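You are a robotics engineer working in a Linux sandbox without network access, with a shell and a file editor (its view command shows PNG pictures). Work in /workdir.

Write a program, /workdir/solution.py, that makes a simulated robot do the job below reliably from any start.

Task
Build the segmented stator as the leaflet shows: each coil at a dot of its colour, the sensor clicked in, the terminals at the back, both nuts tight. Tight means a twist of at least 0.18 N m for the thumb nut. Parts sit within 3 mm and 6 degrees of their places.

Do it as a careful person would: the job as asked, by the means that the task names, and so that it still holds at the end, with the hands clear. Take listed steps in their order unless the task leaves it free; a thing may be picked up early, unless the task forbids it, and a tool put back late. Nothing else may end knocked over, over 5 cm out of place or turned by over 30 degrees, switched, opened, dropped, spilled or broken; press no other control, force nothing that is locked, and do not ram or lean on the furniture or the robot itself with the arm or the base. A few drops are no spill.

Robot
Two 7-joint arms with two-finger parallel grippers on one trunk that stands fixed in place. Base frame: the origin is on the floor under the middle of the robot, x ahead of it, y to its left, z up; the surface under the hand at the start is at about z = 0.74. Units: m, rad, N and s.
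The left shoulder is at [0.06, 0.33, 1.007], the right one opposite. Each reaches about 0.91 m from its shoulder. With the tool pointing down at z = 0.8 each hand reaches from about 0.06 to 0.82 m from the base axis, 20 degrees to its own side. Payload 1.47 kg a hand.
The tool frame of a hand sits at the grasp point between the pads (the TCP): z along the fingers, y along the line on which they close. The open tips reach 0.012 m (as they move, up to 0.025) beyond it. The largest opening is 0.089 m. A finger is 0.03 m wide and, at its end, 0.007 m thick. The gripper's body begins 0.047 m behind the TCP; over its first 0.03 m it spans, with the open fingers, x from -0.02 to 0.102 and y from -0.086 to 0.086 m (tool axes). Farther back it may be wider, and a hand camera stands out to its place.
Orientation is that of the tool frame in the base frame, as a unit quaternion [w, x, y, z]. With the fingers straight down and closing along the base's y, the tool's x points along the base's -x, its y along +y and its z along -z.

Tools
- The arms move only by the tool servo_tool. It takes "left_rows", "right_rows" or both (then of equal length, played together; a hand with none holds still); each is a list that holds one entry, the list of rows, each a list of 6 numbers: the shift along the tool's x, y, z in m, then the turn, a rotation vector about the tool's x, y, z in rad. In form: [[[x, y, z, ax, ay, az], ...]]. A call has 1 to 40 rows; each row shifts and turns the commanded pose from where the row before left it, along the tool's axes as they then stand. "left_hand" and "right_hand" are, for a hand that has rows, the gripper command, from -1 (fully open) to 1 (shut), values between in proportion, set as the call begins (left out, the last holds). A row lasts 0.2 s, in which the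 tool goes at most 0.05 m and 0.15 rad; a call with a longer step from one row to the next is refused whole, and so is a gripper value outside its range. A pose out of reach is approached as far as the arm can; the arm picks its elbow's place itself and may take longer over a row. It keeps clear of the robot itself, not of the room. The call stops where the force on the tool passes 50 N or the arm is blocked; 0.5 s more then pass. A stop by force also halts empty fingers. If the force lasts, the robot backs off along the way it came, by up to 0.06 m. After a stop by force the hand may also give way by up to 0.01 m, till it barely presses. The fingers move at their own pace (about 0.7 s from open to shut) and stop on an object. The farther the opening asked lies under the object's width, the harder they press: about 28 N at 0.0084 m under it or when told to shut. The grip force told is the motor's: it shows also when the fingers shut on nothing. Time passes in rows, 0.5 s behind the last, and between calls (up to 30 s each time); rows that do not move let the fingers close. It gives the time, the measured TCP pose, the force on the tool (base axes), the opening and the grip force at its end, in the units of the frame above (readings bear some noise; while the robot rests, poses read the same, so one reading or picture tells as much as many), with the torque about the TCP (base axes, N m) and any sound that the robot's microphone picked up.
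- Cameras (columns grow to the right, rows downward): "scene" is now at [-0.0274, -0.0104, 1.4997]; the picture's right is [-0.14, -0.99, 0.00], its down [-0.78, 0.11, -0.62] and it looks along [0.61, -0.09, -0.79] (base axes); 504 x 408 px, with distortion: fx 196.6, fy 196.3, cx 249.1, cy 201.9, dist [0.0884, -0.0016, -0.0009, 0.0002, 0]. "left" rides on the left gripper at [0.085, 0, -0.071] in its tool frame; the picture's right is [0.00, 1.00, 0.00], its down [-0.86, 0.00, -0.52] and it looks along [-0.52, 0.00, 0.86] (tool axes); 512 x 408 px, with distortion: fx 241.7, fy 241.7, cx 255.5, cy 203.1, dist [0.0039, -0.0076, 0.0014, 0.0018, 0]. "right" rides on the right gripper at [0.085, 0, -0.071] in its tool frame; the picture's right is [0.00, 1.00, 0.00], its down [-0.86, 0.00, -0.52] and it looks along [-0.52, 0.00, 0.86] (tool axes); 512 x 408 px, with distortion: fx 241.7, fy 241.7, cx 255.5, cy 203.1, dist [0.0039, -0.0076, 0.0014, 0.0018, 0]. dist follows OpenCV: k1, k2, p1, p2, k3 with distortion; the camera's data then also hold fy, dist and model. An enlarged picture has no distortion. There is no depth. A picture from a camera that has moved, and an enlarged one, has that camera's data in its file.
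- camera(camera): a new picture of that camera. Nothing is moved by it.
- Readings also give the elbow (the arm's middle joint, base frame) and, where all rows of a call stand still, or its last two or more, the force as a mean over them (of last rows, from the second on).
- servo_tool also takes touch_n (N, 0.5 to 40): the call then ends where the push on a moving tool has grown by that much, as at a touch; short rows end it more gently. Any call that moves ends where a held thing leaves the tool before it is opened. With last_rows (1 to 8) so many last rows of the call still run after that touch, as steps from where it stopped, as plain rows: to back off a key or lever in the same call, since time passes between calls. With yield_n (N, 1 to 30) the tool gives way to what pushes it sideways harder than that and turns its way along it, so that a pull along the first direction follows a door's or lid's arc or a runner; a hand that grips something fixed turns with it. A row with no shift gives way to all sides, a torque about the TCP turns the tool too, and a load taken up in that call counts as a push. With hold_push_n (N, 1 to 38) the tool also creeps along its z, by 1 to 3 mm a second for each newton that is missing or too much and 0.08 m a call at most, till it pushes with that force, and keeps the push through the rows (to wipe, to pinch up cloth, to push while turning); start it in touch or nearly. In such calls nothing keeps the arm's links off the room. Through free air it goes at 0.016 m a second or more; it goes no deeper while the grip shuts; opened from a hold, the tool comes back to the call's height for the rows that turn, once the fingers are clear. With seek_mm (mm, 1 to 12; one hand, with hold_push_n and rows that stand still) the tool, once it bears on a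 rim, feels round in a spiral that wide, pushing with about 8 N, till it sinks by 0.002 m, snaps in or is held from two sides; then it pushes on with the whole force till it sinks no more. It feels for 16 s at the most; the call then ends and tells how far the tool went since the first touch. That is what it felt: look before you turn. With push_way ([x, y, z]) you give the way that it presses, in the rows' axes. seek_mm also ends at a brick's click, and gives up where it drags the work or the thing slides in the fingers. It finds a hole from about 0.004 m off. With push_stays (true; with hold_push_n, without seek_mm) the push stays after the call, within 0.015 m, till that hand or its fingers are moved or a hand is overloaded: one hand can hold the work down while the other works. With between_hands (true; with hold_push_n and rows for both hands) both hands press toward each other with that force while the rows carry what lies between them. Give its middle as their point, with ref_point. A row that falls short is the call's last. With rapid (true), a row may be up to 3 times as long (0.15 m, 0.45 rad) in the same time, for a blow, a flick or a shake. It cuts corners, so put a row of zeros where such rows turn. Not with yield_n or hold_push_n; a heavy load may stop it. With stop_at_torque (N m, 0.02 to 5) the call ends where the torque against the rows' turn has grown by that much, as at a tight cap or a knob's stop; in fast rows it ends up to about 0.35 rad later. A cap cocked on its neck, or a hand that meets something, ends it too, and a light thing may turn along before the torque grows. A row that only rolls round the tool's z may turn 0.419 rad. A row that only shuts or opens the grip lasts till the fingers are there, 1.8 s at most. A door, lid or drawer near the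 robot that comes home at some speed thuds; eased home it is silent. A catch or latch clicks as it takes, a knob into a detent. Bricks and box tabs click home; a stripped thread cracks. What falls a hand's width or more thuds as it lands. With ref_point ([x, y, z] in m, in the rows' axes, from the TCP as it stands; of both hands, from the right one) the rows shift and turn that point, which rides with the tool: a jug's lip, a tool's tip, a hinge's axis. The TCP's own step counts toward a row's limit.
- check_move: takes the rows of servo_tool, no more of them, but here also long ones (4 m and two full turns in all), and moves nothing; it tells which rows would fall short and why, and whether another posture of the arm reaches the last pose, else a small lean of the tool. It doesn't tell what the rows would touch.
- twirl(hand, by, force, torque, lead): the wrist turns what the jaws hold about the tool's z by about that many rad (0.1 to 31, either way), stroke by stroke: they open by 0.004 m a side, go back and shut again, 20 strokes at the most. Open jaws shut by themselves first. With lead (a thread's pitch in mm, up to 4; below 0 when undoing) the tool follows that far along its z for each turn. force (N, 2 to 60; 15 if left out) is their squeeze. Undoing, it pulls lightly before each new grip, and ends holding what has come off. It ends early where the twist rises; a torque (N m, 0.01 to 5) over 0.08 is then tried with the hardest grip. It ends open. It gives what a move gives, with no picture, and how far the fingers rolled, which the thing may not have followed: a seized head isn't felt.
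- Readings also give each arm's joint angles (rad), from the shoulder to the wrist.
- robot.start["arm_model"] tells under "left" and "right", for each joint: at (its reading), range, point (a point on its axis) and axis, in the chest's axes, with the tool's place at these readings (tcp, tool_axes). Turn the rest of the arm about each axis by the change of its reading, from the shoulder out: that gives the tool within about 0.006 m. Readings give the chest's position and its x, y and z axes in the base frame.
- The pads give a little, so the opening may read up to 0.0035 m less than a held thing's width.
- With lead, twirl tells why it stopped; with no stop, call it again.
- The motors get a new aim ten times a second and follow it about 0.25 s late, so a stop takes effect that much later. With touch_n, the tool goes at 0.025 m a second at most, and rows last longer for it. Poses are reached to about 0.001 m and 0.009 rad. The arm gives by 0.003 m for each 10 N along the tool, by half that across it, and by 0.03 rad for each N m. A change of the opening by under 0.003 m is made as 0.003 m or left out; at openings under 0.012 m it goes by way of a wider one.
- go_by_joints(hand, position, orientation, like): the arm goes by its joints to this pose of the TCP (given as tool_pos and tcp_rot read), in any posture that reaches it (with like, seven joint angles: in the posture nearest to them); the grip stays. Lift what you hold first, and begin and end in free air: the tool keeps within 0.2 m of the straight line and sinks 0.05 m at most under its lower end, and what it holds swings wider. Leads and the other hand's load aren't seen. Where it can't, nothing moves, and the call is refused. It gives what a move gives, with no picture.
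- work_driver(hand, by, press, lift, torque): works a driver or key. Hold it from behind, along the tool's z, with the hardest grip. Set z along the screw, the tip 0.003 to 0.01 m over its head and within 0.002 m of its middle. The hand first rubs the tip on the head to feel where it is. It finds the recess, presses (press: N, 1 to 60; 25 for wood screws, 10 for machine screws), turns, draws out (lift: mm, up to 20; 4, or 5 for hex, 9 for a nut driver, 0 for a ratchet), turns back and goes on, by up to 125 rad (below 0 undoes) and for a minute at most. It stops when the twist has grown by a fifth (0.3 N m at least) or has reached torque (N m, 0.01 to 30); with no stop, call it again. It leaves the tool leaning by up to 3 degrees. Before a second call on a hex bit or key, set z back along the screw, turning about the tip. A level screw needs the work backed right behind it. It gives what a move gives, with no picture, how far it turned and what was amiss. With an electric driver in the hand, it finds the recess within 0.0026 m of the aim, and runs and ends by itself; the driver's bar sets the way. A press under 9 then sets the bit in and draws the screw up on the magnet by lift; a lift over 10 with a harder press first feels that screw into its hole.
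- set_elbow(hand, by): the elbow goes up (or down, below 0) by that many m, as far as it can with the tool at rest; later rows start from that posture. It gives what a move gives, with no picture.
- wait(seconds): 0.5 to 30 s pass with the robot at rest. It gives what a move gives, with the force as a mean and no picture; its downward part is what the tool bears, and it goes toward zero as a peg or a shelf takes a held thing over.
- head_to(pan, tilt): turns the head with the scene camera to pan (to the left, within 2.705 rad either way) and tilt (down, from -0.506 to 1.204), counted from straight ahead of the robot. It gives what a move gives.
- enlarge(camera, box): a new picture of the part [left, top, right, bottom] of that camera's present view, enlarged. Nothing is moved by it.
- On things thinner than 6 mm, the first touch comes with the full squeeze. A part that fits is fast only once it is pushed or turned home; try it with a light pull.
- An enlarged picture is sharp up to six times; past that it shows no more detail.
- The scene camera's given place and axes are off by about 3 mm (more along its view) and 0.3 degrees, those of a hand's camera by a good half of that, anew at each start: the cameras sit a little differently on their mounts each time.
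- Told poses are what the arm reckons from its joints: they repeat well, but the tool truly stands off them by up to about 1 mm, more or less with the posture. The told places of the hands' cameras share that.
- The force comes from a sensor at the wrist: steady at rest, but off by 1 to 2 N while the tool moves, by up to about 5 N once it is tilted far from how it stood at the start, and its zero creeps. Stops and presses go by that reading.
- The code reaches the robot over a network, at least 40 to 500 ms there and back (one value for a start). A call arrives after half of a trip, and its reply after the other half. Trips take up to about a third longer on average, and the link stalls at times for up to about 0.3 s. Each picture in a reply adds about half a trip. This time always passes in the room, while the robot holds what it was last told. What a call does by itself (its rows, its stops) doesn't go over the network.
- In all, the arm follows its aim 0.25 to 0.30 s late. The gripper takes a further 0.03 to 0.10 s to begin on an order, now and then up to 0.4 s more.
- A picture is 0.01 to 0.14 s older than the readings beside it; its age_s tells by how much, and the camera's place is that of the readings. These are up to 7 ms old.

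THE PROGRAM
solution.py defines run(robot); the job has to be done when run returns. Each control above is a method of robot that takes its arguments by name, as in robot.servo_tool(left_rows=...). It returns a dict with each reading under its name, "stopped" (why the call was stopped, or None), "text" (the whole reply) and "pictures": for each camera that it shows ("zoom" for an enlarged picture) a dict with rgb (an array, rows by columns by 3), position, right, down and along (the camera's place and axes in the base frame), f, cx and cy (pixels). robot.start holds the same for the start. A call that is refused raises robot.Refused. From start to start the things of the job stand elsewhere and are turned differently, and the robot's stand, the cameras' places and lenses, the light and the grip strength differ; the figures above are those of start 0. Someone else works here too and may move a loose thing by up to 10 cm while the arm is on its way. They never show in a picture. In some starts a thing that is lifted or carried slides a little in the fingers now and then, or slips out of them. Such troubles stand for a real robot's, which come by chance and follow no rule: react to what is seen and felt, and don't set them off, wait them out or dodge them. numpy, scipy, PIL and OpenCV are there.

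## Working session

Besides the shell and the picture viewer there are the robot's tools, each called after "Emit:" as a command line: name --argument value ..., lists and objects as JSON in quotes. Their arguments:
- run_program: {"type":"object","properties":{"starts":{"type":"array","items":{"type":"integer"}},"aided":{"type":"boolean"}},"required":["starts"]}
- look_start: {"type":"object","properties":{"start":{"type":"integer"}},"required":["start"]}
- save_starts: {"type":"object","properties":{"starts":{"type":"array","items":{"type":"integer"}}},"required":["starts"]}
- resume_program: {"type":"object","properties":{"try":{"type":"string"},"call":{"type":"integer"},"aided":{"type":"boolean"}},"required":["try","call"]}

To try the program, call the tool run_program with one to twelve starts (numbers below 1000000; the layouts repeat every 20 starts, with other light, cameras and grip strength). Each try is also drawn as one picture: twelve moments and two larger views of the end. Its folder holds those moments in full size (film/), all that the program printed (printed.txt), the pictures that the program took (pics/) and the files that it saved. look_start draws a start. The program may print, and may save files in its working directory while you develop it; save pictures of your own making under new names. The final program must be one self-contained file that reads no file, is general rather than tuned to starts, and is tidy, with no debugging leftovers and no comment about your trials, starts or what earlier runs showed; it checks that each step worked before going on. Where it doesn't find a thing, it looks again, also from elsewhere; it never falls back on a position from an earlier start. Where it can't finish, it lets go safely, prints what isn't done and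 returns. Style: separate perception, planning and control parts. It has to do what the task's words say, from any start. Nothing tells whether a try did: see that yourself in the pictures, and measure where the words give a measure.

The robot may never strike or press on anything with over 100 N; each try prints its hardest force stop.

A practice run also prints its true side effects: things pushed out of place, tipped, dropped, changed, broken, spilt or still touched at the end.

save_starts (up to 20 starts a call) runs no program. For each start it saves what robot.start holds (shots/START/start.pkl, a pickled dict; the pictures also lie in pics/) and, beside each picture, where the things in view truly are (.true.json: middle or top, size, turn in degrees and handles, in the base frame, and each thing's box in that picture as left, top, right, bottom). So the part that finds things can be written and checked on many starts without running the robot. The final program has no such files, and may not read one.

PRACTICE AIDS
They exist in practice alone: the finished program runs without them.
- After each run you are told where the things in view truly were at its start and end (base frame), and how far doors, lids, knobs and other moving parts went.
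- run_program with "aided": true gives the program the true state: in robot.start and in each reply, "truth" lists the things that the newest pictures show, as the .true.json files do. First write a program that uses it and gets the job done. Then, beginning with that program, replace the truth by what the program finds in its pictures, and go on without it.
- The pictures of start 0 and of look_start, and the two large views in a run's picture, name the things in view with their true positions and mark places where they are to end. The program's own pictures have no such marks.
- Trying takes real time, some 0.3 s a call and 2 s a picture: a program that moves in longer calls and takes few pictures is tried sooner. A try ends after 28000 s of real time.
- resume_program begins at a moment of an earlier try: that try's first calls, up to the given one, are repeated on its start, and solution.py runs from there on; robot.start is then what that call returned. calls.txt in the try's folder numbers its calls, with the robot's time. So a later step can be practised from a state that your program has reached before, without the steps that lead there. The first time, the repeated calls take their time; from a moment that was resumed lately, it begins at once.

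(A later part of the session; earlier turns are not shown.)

View /workdir/my/a.png

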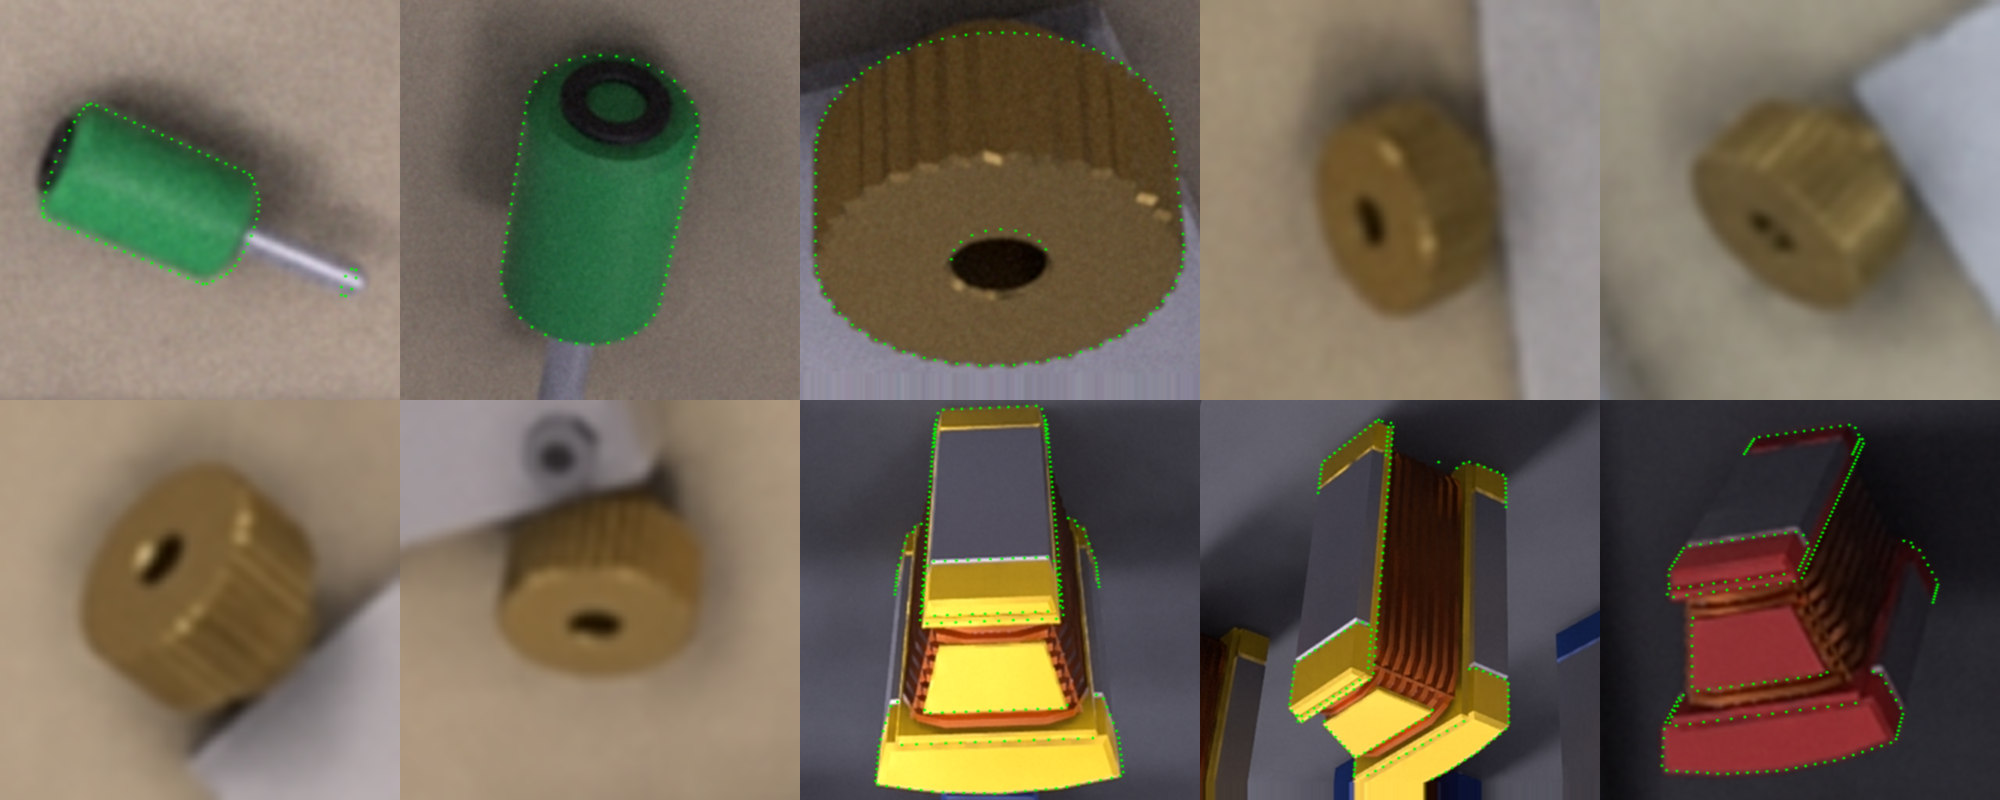

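```bash
cd /workdir && ls -la . src data my runs | head -120
```

```text
.:
total 104
drwxr-xr-x  9 agent agent 4096 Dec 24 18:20 .
drwxr-xr-x 22 root  root  4096 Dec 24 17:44 ..
-rw-r--r--  1 agent agent 1769 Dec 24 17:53 base0.py
-rw-r--r--  1 agent agent 1497 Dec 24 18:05 cal1.py
drwxr-xr-x  2 agent agent 4096 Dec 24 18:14 data
-rw-r--r--  1 agent agent 1840 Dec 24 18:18 dev.py
-rw-r--r--  1 agent agent 2705 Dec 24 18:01 explore2.py
-rw-r--r--  1 agent agent 1776 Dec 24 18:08 explore3.py
-rw-r--r--  1 agent agent 2372 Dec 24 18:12 explore4.py
-rw-r--r--  1 agent agent  567 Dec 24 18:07 kin_test.py
-rw-r--r--  1 agent agent 2309 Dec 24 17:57 meas.py
-rw-r--r--  1 agent agent  489 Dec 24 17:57 mont.py
drwxr-xr-x  2 agent agent 4096 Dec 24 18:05 my
drwxr-xr-x  2 agent agent 4096 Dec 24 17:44 pics
-rw-r--r--  1 agent agent 1592 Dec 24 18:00 reach0.py
drwxr-xr-x 20 agent agent 4096 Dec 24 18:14 runs
drwxr-xr-x 22 agent agent 4096 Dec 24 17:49 shots
-rw-r--r--  1 agent agent 9442 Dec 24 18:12 solution.py
drwxr-xr-x  2 agent agent 4096 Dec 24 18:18 src
drwxr-xr-x  3 agent agent 4096 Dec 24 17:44 start0
-rw-r--r--  1 agent agent 1460 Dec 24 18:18 t1.py
-rw-r--r--  1 agent agent 4993 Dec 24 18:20 t2.py

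data:
total 102824
drwxr-xr-x 2 agent agent    4096 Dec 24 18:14 .
drwxr-xr-x 9 agent agent    4096 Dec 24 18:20 ..
-rw-r--r-- 1 agent agent 8770322 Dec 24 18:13 s0.pkl
-rw-r--r-- 1 agent agent 8770328 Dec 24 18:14 s1.pkl
-rw-r--r-- 1 agent agent 8770321 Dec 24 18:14 s10.pkl
-rw-r--r-- 1 agent agent 8770336 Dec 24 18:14 s11.pkl
-rw-r--r-- 1 agent agent 8770326 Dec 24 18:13 s14.pkl
-rw-r--r-- 1 agent agent 8770325 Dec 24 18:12 s17.pkl
-rw-r--r-- 1 agent agent 8770315 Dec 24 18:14 s2.pkl
-rw-r--r-- 1 agent agent 8770334 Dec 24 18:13 s3.pkl
-rw-r--r-- 1 agent agent 8770319 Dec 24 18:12 s4.pkl
-rw-r--r-- 1 agent agent 8770319 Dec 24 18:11 s5.pkl
-rw-r--r-- 1 agent agent 8770329 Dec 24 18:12 s6.pkl
-rw-r--r-- 1 agent agent 8770326 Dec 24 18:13 s8.pkl

my:
total 28784
drwxr-xr-x 2 agent agent    4096 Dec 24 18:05 .
drwxr-xr-x 9 agent agent    4096 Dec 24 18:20 ..
-rw-r--r-- 1 agent agent 1421592 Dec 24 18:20 a.png
-rw-r--r-- 1 agent agent 4426501 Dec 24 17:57 b.png
-rw-r--r-- 1 agent agent     216 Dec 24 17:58 e0.npy
-rw-r--r-- 1 agent agent     216 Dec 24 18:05 eL.npy
-rw-r--r-- 1 agent agent     216 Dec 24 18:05 eR.npy
-rw-r--r-- 1 agent agent 5214038 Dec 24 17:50 rights.png
-rw-r--r-- 1 agent agent 3710904 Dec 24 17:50 starts0.png
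-rw-r--r-- 1 agent agent 3701333 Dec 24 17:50 starts12.png
-rw-r--r-- 1 agent agent 3616005 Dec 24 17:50 starts16.png
-rw-r--r-- 1 agent agent 3645918 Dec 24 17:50 starts4.png
-rw-r--r-- 1 agent agent 3706382 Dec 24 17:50 starts8.png

runs:
total 80
drwxr-xr-x 20 agent agent 4096 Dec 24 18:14 .
drwxr-xr-x  9 agent agent 4096 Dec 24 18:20 ..
drwxr-xr-x  3 agent agent 4096 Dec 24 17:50 002_start1
drwxr-xr-x  4 agent agent 4096 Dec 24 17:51 003_start0
drwxr-xr-x  4 agent agent 4096 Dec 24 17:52 004_start0
drwxr-xr-x  4 agent agent 4096 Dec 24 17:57 005_start0
drwxr-xr-x  4 agent agent 4096 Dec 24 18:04 006_start0
drwxr-xr-x  4 agent agent 4096 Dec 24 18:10 007_start0
drwxr-xr-x  4 agent agent 4096 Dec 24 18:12 008_start17
drwxr-xr-x  4 agent agent 4096 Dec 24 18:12 008_start4
drwxr-xr-x  4 agent agent 4096 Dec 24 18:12 008_start5
drwxr-xr-x  4 agent agent 4096 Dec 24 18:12 008_start6
drwxr-xr-x  4 agent agent 4096 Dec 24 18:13 009_start0
drwxr-xr-x  4 agent agent 4096 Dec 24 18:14 009_start1
drwxr-xr-x  4 agent agent 4096 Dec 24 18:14 009_start10
drwxr-xr-x  4 agent agent 4096 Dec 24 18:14 009_start11
drwxr-xr-x  4 agent agent 4096 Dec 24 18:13 009_start14
drwxr-xr-x  4 agent agent 4096 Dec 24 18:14 009_start2
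drwxr-xr-x  4 agent agent 4096 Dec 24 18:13 009_start3
drwxr-xr-x  4 agent agent 4096 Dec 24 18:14 009_start8

src:
total 40
drwxr-xr-x 2 agent agent 4096 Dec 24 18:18 .
drwxr-xr-x 9 agent agent 4096 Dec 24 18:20 ..
-rw-r--r-- 1 agent agent 2170 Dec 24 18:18 a_head.py
-rw-r--r-- 1 agent agent 6733 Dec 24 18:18 b_shapes.py
-rw-r--r-- 1 agent agent 8247 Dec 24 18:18 c_view.py
-rw-r--r-- 1 agent agent 2414 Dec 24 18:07 e_kin.py
-rw-r--r-- 1 agent agent 2523 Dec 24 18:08 g_ctrl.py
```

```bash
cd /workdir && cat src/a_head.py src/b_shapes.py
```

```text
"""Builds the segmented stator of the leaflet with two arms.

The file has five parts: shapes of the things, perception, planning, control
and the steps of the job. Lengths are in m, angles in rad, forces in N. A pose
is a 4 x 4 matrix in the base frame, and `a_in_b` is the pose of a in b's frame.
"""
import itertools
from dataclasses import dataclass, field

import cv2
import numpy as np
from scipy import ndimage
from scipy.optimize import least_squares
from scipy.spatial import ConvexHull
from scipy.spatial.transform import Rotation

MM = 0.001
DEG = np.pi / 180
UP = np.array([0.0, 0.0, 1.0])
norm = np.linalg.norm
inv = np.linalg.inv


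class Trouble(Exception):
    """A step did not work; the text says what was seen or felt."""


def pose(place=(0, 0, 0), turn=(0, 0, 0)):
    """Pose from a place and a rotation vector or matrix."""
    matrix = np.eye(4)
    turn = np.asarray(turn, float)
    matrix[:3, :3] = turn if turn.ndim == 2 else cv2.Rodrigues(turn)[0]
    matrix[:3, 3] = place
    return matrix


def shift(x=0.0, y=0.0, z=0.0):
    return pose((x, y, z))


def spin(x=0.0, y=0.0, z=0.0):
    return pose(turn=(x, y, z))


def level(place, yaw=0.0):
    return pose(place, (0, 0, yaw))


def raised(frame, height):
    return shift(z=height) @ frame


def carry(frame, points):
    return np.asarray(points, float) @ frame[:3, :3].T + frame[:3, 3]


def turn_of(frame):
    return Rotation.from_matrix(frame[:3, :3]).as_rotvec()


def yaw_of(frame):
    return np.arctan2(frame[1, 0] - frame[0, 1], frame[0, 0] + frame[1, 1])


def tilt_of(frame):
    return np.arccos(np.clip(frame[2, 2], -1, 1))


def unit(vector):
    return vector / np.maximum(norm(vector, axis=-1, keepdims=True), 1e-12)


def wrap(angle):
    return (angle + np.pi) % (2 * np.pi) - np.pi


def apart(a, b):
    """Level distance between two poses."""
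    return norm(a[:2, 3] - b[:2, 3])


def circle(radius, z=0.0, count=48, centre=(0, 0), start=0.0, end=2 * np.pi):
    angles = start + (end - start) * (np.arange(count) + 0.5) / count
    return np.c_[centre[0] + radius * np.cos(angles), centre[1] + radius * np.sin(angles), np.full(count, z)]


DOWN = spin(y=np.pi)


# =============================================================================
# Shapes of the things and of the hand
# =============================================================================

class Shape:
    """Convex solids, and points on those edges that a picture can show.

    An edge point is a row of 12 numbers: its place, the edge's way and the
    normals of the two faces that meet there.
    """

    def __init__(self):
        self.solids = []
        self.corners = []
        self.edges = np.zeros((0, 12))

    def solid(self, corners, spacing=None):
        """Adds a convex solid; with a spacing, its edges are looked for."""
        corners = np.asarray(corners, float)
        hull = ConvexHull(corners)
        self.corners.append(corners[hull.vertices])
        self.solids.append(np.unique(hull.equations.round(6), axis=0))
        if spacing is None:
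            return self
        rows = [self.edges]
        for face, neighbours in enumerate(hull.neighbors):
            for other in neighbours[neighbours > face]:
                normals = hull.equations[[face, other], :3]
                if normals[0] @ normals[1] < 0.9999:
                    a, b = corners[np.intersect1d(hull.simplices[face], hull.simplices[other])]
                    count = int(round(norm(b - a) / spacing + 0.2))
                    for along in (np.arange(count) + 0.5) / max(count, 1):
                        rows.append(np.r_[a + along * (b - a), unit(b - a), normals.ravel()][None])
        self.edges = np.vstack(rows)
        return self

    def wall(self, line, low, high, inward=False):
        """Adds the edges of an upright wall along a line that runs to the left round the thing."""
        ways = unit(np.gradient(line, axis=0))
        sides = np.cross(ways, UP) * (-1 if inward else 1)
        for z, face in ((high, UP), (low, -UP)):
            if z is not None:
                places = np.c_[line[:, :2], np.full(len(line), z)]
                self.edges = np.vstack([self.edges, np.c_[places, ways, np.tile(face, (len(line), 1)), sides]])
        return self

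    def placed(self, frame):
        """The solids' planes with the thing at a pose."""
        return [planes @ inv(frame) for planes in self.solids]


def box(x, y, z):
    return np.array(list(itertools.product(x, y, z)), float)


def prism(outline, *heights):
    return np.array([(x, y, z) for z in heights for x, y in outline], float)


def lathe(*profile, centre=(0, 0), count=32):
    return np.vstack([circle(radius, z, count, centre) for radius, z in profile])


def mirrored(half):
    return [(x, y) for x, y in half] + [(x, -y) for x, y in half if y]


TABLE_Z = 0.740

# The housing's frame is in the middle of its rim, x toward the back.
RIM_HEIGHT = 48 * MM
DOT_RADIUS = 56.7 * MM
SLOT_ANGLES = (15 + 30 * np.arange(12)) * DEG
SLOT_FLOOR = -40 * MM
MANDREL_TOP = -12 * MM
STUD_RADIUS = 65.5 * MM
STUD_TOP = 52 * MM
SOCKET = np.array([-69.3, 0.0, 0.0]) * MM

# A coil's frame is in its middle, x toward its wide back.
COIL_HEIGHT = 52 * MM
COIL_LENGTH = 23.6 * MM
COIL_RADIUS = 39.25 * MM

# A ring's frame is in the middle of its top, with the ears on y.
RING_OUTER, RING_INNER, RING_THICKNESS = 55 * MM, 37.75 * MM, 5 * MM
TERMINALS = {"red": 30 * DEG, "yellow": 0.0, "blue": -30 * DEG}

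# The frames of the nut and the sensor are in the middle of what is gripped, z up.
NUT_RADIUS, NUT_HALF, NUT_FOOT = 14 * MM, 6 * MM, 12 * MM
SENSOR_RADIUS, SENSOR_HALF, SENSOR_TIP = 8 * MM, 12 * MM, 30 * MM
POST_RADIUS, POST_TOP = 7 * MM, TABLE_Z + 24 * MM


def coil_shape():
    shoe = mirrored([(-11.8, 6.05), (-10.0, 6.5), (-8.65, 6.8)])
    shoe_top = mirrored([(-11.2, 5.6), (-10.2, 5.9)])
    yoke = mirrored([(4.8, 11.45), (10.0, 12.8), (11.3, 6.5), (11.8, 0)])
    yoke_top = mirrored([(5.3, 11.0), (9.6, 12.1), (10.7, 6.3), (11.1, 0)])
    shape = Shape()
    for end in (1, -1):
        for wide, top in ((shoe, shoe_top), (yoke, yoke_top)):
            shape.solid(np.vstack([prism(wide, 20 * end, 25.2 * end), prism(top, 26 * end)]) * MM, 1.2 * MM)
    for outline, height in ((shoe, 20), (yoke, 20), (mirrored([(-8.6, 6.4), (3.6, 9.3)]), 24.5)):
        shape.solid(prism(outline, -height, height) * MM)
    return shape


def ring_shape(colour):
    shape = Shape()
    low = -RING_THICKNESS
    gaps = [-90 * DEG, 90 * DEG] + ([TERMINALS[colour]] if colour in TERMINALS else [])
    gaps.sort()
    for start, end in zip(gaps, gaps[1:] + [gaps[0] + 2 * np.pi]):
        shape.wall(circle(RING_OUTER, 0, int((end - start) / 0.07), (0, 0), start + 0.17, end - 0.17), low, 0)
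    shape.wall(circle(RING_INNER, 0, 60), low, 0, inward=True)
    for side in (-1, 1):
        centre = (0, side * STUD_RADIUS)
        shape.wall(circle(9.3 * MM, 0, 26, centre, side * np.pi / 2 - 2.0, side * np.pi / 2 + 2.0), low, 0)
        shape.wall(circle(4 * MM, 0, 16, centre), low, 0, inward=True)
    if colour in TERMINALS:
        centre = STUD_RADIUS * np.array([np.cos(TERMINALS[colour]), np.sin(TERMINALS[colour])])
        shape.solid(lathe((6.5 * MM, low), (6.5 * MM, 12 * MM), centre=centre, count=16), 2 * MM)
        shape.solid(lathe((4 * MM, 0), (4 * MM, 24 * MM), centre=centre, count=8))
    return shape


def nut_shape():
    shape = Shape().solid(lathe((NUT_RADIUS, -NUT_HALF), (NUT_RADIUS, NUT_HALF), count=48), 1.5 * MM)
    shape.solid(lathe((7 * MM, -NUT_FOOT), (7 * MM, -NUT_HALF), count=24), 1.5 * MM)
    return shape.wall(circle(3.7 * MM, 0, 20), None, NUT_HALF, inward=True)


def sensor_shape():
    body = lathe((SENSOR_RADIUS, -SENSOR_HALF), (SENSOR_RADIUS, SENSOR_HALF - 1.5 * MM), (6.5 * MM, SENSOR_HALF), count=32)
    return Shape().solid(body, 1.2 * MM).solid(lathe((2 * MM, -SENSOR_TIP), (2 * MM, -SENSOR_HALF), count=12))


def finger_reach(width):
    """How far the finger tips stand beyond the TCP at an opening."""
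    return np.sqrt((55 * MM) ** 2 - (width / 2 - 9 * MM) ** 2) - 29.85 * MM


def hand_solids(width):
    """Corners of the hand's solids in the tool frame."""
    half, tip = width / 2 / MM, finger_reach(width) / MM
    finger = [box((-15, 15), (half, half + 7), (tip - 43, tip)),
              box((-8, 8), (half + 7, half + 13.5), (tip - 50, tip - 6)),
              box((-15, 15), (half + 3, half + 19), (tip - 72, tip - 39)),
              np.vstack([box((-10, 10), (half + 7, half + 19), (tip - 42,)),
                         box((-10, 10), (half + 7, min(half + 54, 87)), (tip - 66, tip - 80))])]
    body = [np.vstack([box((-24, 24), (-54, 54), (-47,)), box((-38, 38), (-56, 56), (-150,))]),
            box((64, 104), (-19, 19), (-125, -72))]
    return [corners * (1, side, 1) * MM for corners in finger for side in (1, -1)] + [corners * MM for corners in body]
```

```bash
cd /workdir && cat src/c_view.py src/e_kin.py src/g_ctrl.py
```

```text
# =============================================================================
# Perception: pictures, and the poses of things in them
# =============================================================================

# Weights of red, green and blue that make each paint stand out from the bench.
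PAINTS = {"red": (1.0, -1.8, 0.8), "yellow": (-0.2, 1.0, -1.0), "blue": (-1.0, 0.0, 1.0),
          "green": (-1.0, 1.1, -0.1), "brass": (1.3, 0.0, -1.7), "black": (-0.4, -0.4, -0.4)}
TABLE_COLOUR = np.array([168.0, 156.0, 130.0])


def hidden_by(solids, eye, points, margin=0.0):
    """Which points have a solid, grown by a margin, between them and the eye."""
    hidden = np.zeros(len(points), bool)
    rays = eye - points
    for planes in solids:
        heights = points @ planes[:, :3].T + planes[:, 3] - margin
        slopes = rays @ planes[:, :3].T
        crossings = -heights / np.where(np.abs(slopes) < 1e-12, 1e-12, slopes)
        enter = np.where(slopes < 0, crossings, 0).max(axis=1)
        leave = np.where(slopes >= 0, crossings, 1).min(axis=1)
        hidden |= (enter < leave) & (leave > 0)
    return hidden


def sample(image, pixels):
    flat = pixels.reshape(-1, pixels.shape[-2], 2).astype(np.float32)
    values = cv2.remap(image, flat, None, cv2.INTER_LINEAR, borderMode=cv2.BORDER_REPLICATE)
    return values.reshape(pixels.shape[:-1] + image.shape[2:])


class View:
    """An enlarged picture of a hand's camera, with the hand that hides a part of it."""

    def __init__(self, picture, mount, width, correction=np.eye(4), gains=1.0):
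        self.raw = np.asarray(picture["rgb"], np.float32)
        self.rgb = (self.raw * gains).astype(np.float32)
        self.focal = picture["f"]
        self.middle = np.array([picture["cx"], picture["cy"]])
        self.size = np.array(self.raw.shape[1::-1])
        self.told = camera_pose(picture)
        self.camera = self.told @ correction
        self.eye = self.camera[:3, 3]
        self.tool = self.told @ inv(mount)
        self.hand = Shape()
        for corners in hand_solids(width)[:-1]:
            self.hand.solid(carry(self.tool, corners))
        self.fields = {}

    def project(self, points, camera=None):
        camera = self.camera if camera is None else camera
        local = (points - camera[:3, 3]) @ camera[:3, :3]
        return self.middle + self.focal * local[..., :2] / np.maximum(local[..., 2:], 0.005)

    def on_level(self, pixels, z):
        """Where the rays of pixels meet a height."""
        pixels = np.asarray(pixels, float)
        rays = np.concatenate([(pixels - self.middle) / self.focal, np.ones_like(pixels[..., :1])], -1) @ self.camera[:3, :3].T
        return self.eye + rays * (z - self.eye[2]) / np.minimum(rays[..., 2:], -1e-3)

    def pixel_size(self, point):
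        return (point - self.eye) @ self.camera[:3, 2] / self.focal

    def shows(self, points, margin=1.5 * MM):
        points = np.atleast_2d(points)
        pixels = self.project(points)
        inside = np.all((pixels > 3) & (pixels < self.size - 4), axis=1)
        return inside & ~hidden_by(self.hand.solids, self.eye, points, margin)

    def field(self, paint, blur=0.8):
        """The picture as the strength of a paint, or in colour for a thing without one."""
        if (paint, blur) not in self.fields:
            image = self.rgb @ np.float32(PAINTS[paint]) if paint in PAINTS else self.rgb
            self.fields[paint, blur] = cv2.GaussianBlur(image, (0, 0), blur)
        return self.fields[paint, blur]


def camera_pose(picture):
    axes = np.array([picture["right"], picture["down"], picture["along"]], float).T
    return pose(picture["position"], Rotation.from_matrix(axes).as_matrix())


def outline(view, shape, frame, creases=False, screens=()):
    """The edge points of a thing at a pose that a view shows.

    Gives their places in the thing's frame, their pixels and the picture's
    way out of the thing at each.
    """
    eye = carry(inv(frame), view.eye)
    edges = shape.edges
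    facing = np.einsum("nij,nj->ni", edges[:, 6:].reshape(-1, 2, 3), eye - edges[:, :3]) > 0
    keep = facing[:, 0] != facing[:, 1]
    if creases:
        keep |= facing[:, 0] & (np.sum(edges[:, 6:9] * edges[:, 9:], axis=1) < 0.5)
    edges = edges[keep]
    out = unit(edges[:, 6:9] + edges[:, 9:])
    places = carry(frame, edges[:, :3])
    seen = ~hidden_by(shape.solids, eye, edges[:, :3] + 0.3 * MM * out) & view.shows(places, 1.0 * MM)
    seen &= ~hidden_by(screens, view.eye, places)
    edges, out, places = edges[seen], out[seen], places[seen]
    pixels = view.project(places)
    ways = unit(view.project(carry(frame, edges[:, :3] + 0.1 * MM * edges[:, 3:6])) - pixels)
    across = ways[:, ::-1] * (1, -1)
    outward = view.project(carry(frame, edges[:, :3] + 0.1 * MM * out)) - pixels
    across *= np.where(np.sum(across * outward, axis=1) < 0, -1, 1)[:, None]
    return edges[:, :3], pixels, across


def find_edges(view, paint, pixels, across, reach):
    """For each edge point, how far out the likeliest edge lies (pixels) and how sharp it is."""
    offsets = np.arange(-np.ceil(reach) - 2, np.ceil(reach) + 2.1, 0.5)
    along = across[:, ::-1] * (1, -1)
    lines = pixels[:, None] + across[:, None] * offsets[None, :, None]
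    image = view.field(paint)
    profile = sum(sample(image, lines + side * along[:, None]) for side in (-1.5, 0, 1.5)) / 3
    drop = profile[:, :-4] - profile[:, 4:]
    drop = drop if paint in PAINTS else norm(drop, axis=-1)
    offsets = offsets[2:-2]
    peak = (drop[:, 1:-1] >= drop[:, :-2]) & (drop[:, 1:-1] > drop[:, 2:])
    liking = np.sqrt(np.maximum(drop[:, 1:-1], 0)) * peak * np.exp(-0.5 * (offsets[1:-1] / (0.6 * reach)) ** 2)
    best, rows = liking.argmax(axis=1) + 1, np.arange(len(drop))
    before, at, after = drop[rows, best - 1], drop[rows, best], drop[rows, best + 1]
    between = np.clip(0.5 * (before - after) / np.minimum(before - 2 * at + after, -1e-6), -0.5, 0.5)
    return offsets[best] + 0.5 * between, np.where(liking.max(axis=1) > 0, at, 0)


@dataclass
class Fit:
    """A pose, the share of the outline that the pictures bear out, and the count of points in it."""
    frame: np.ndarray
    support: float = 0.0
    count: int = 0


def refine(views, shape, paint, frame, slack, reach=3 * MM, screens=()):
    """Draws a pose onto the edges in the views.

    `slack` is how far the pose may be off: along the base's three axes, then round them.
    """
    start, slack = frame, np.asarray(slack, float)
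    faint = 5.0 if paint in PAINTS else 4.0
    fit = Fit(frame)
    for narrowing in (1.0, 1.0, 0.7, 0.5, 0.35, 0.25, 0.15, 0.1, 0.1):
        jacobians, gaps, weights, agreeing = [], [], [], []
        for view in views:
            places, pixels, across = outline(view, shape, frame, paint not in PAINTS, screens)
            if len(places) < 8:
                continue
            size = view.pixel_size(frame[:3, 3])
            span = max(2.5, narrowing * reach / size)
            gap, sharpness = find_edges(view, paint, pixels, across, span)
            arms = places @ frame[:3, :3].T
            moves = [np.tile(axis, (len(arms), 1)) for axis in np.eye(3)] + [np.cross(axis, arms) for axis in np.eye(3)]
            world = arms + frame[:3, 3]
            jacobians.append(np.stack([np.sum((view.project(world + 1e-5 * move) - pixels) * across, 1) for move in moves], 1) / 1e-5)
            gaps.append(gap)
            trust = np.clip((sharpness - faint) / (3 * faint), 0, 1)
            weights.append(trust / (1 + (gap / (0.35 * span)) ** 2) ** 2)
            agreeing.append((sharpness > faint) & (np.abs(gap) < max(1.0, 0.35 * MM / size)))
        if not gaps:
            return Fit(frame)
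        jacobian, gap, weight = np.vstack(jacobians), np.concatenate(gaps), 0.3 * np.concatenate(weights)
        drift = np.r_[frame[:3, 3] - start[:3, 3], turn_of(frame @ inv(start))]
        step = np.linalg.solve(jacobian.T * weight @ jacobian + np.diag(slack ** -2.0),
                               jacobian.T @ (weight * gap) - drift / slack ** 2)
        frame = pose(frame[:3, 3] + step[:3], spin(*step[3:])[:3, :3] @ frame[:3, :3])
        fit = Fit(frame, np.concatenate(agreeing).mean(), len(gap))
    return fit


class Kinematics:
    """One arm's joints, from the model that the robot gives at the start."""

    def __init__(self, start, name):
        model = start["arm_model"][name]
        chest = pose(start["chest position"], np.array(start["chest axes"], float).T)
        self.rest = np.array(model["at"])
        self.low, self.high = np.array(model["range"]).T
        self.points = carry(chest, model["point"])
        self.axes = unit(np.array(model["axis"]) @ chest[:3, :3].T)
        axes = Rotation.from_matrix(np.array(model["tool_axes"]).T).as_matrix()
        self.tool = chest @ pose(model["tcp"], axes)
        self.shoulder = self.points[0]

    def chain(self, joints):
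        """The tool's pose, and each joint's point and axis."""
        frame, points, axes = np.eye(4), [], []
        for point, axis, change in zip(self.points, self.axes, joints - self.rest):
            points.append(carry(frame, point))
            axes.append(frame[:3, :3] @ axis)
            turn = cv2.Rodrigues(axis * change)[0]
            frame = frame @ pose(point - turn @ point, turn)
        return frame @ self.tool, np.array(points), np.array(axes)

    def solve(self, target, swivel=0.0):
        """Joints for a pose with the elbow up, or None if it is out of easy reach."""
        offset = target[:3, 3] - 0.2 * target[:3, 2] - self.shoulder
        if norm(offset) > 0.76:
            return None
        heading = np.arctan2(offset[1], offset[0]) * self.axes[0, 2]
        joints = np.array([heading, 0.2, swivel, 1.9, 0.0, 1.0, 0.0])
        roll = (inv(self.chain(joints)[0]) @ target)
        joints[6] = yaw_of(roll) * np.sign(self.axes[6] @ self.tool[:3, 2])
        free = [0, 1, 3, 4, 5, 6]
        for _ in range(40):
            tool, points, axes = self.chain(joints)
            error = np.r_[target[:3, 3] - tool[:3, 3], 0.3 * turn_of(target @ inv(tool))]
            if norm(error) < 2e-4:
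                break
            jacobian = np.c_[np.cross(axes, tool[:3, 3] - points), 0.3 * axes].T[:, free]
            step = np.linalg.solve(jacobian.T @ jacobian + 2e-5 * np.eye(6), jacobian.T @ error)
            joints[free] += step * min(1.0, 0.5 / np.abs(step).max())
        else:
            return None
        joints[6] = wrap(joints[6])
        inside = np.all(joints > self.low + 0.1) and np.all(joints < self.high - 0.1)
        return joints if inside and joints[3] > 0.45 else None


# =============================================================================
# Control: the link to the robot and the moves of one arm
# =============================================================================

class Link:
    """Calls the robot and keeps its newest readings."""

    def __init__(self, robot):
        self.robot = robot
        self.reading = dict(robot.start)

    def call(self, control, **arguments):
        try:
            reply = getattr(self.robot, control)(**arguments)
        except self.robot.Refused as refusal:
            raise Trouble(f"{control} was refused: {refusal}") from None
        self.reading.update(reply)
        return reply


class Arm:
    def __init__(self, link, name):
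        self.link, self.name = link, name
        self.kinematics = Kinematics(link.reading, name)
        self.aim = self.pose

    def read(self, what):
        return np.array(self.link.reading[f"{self.name}_{what}"], float)

    @property
    def pose(self):
        return pose(self.read("tool_pos"), Rotation.from_quat(np.roll(self.read("tcp_rot"), -1)).as_matrix())

    def rows_to(self, target, step):
        change = inv(self.aim) @ target
        turn = turn_of(change)
        count = int(max(1, np.ceil(norm(change[:3, 3]) / step), np.ceil(norm(turn) / 0.14)))
        rows = [np.r_[change[:3, 3] @ spin(*(turn * i / count))[:3, :3], turn] / count for i in range(count)]
        self.aim = target
        return [row.tolist() for row in rows]

    def move(self, *targets, step=0.03, width=None, rest=0, **options):
        rows = [row for target in targets for row in self.rows_to(target, step)] + [[0.0] * 6] * rest
        if width is not None:
            options[f"{self.name}_hand"] = float(np.clip(1 - 2 * width / 0.0889, -1, 1))
        for first in range(0, len(rows), 40):
            reply = self.link.call("servo_tool", **{f"{self.name}_rows": [rows[first:first + 40]]}, **options)
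            if reply["stopped"]:
                self.aim = self.pose
                break
        return reply

    def travel(self, target):
        joints = self.kinematics.solve(target)
        if joints is None:
            raise Trouble(f"the {self.name} arm can't reach {target[:3, 3].round(3)}")
        quaternion = np.roll(Rotation.from_matrix(target[:3, :3]).as_quat(), 1)
        reply = self.link.call("go_by_joints", hand=self.name, position=target[:3, 3].tolist(), orientation=quaternion.tolist(), like=joints.tolist())
        self.aim = target
        return reply
```

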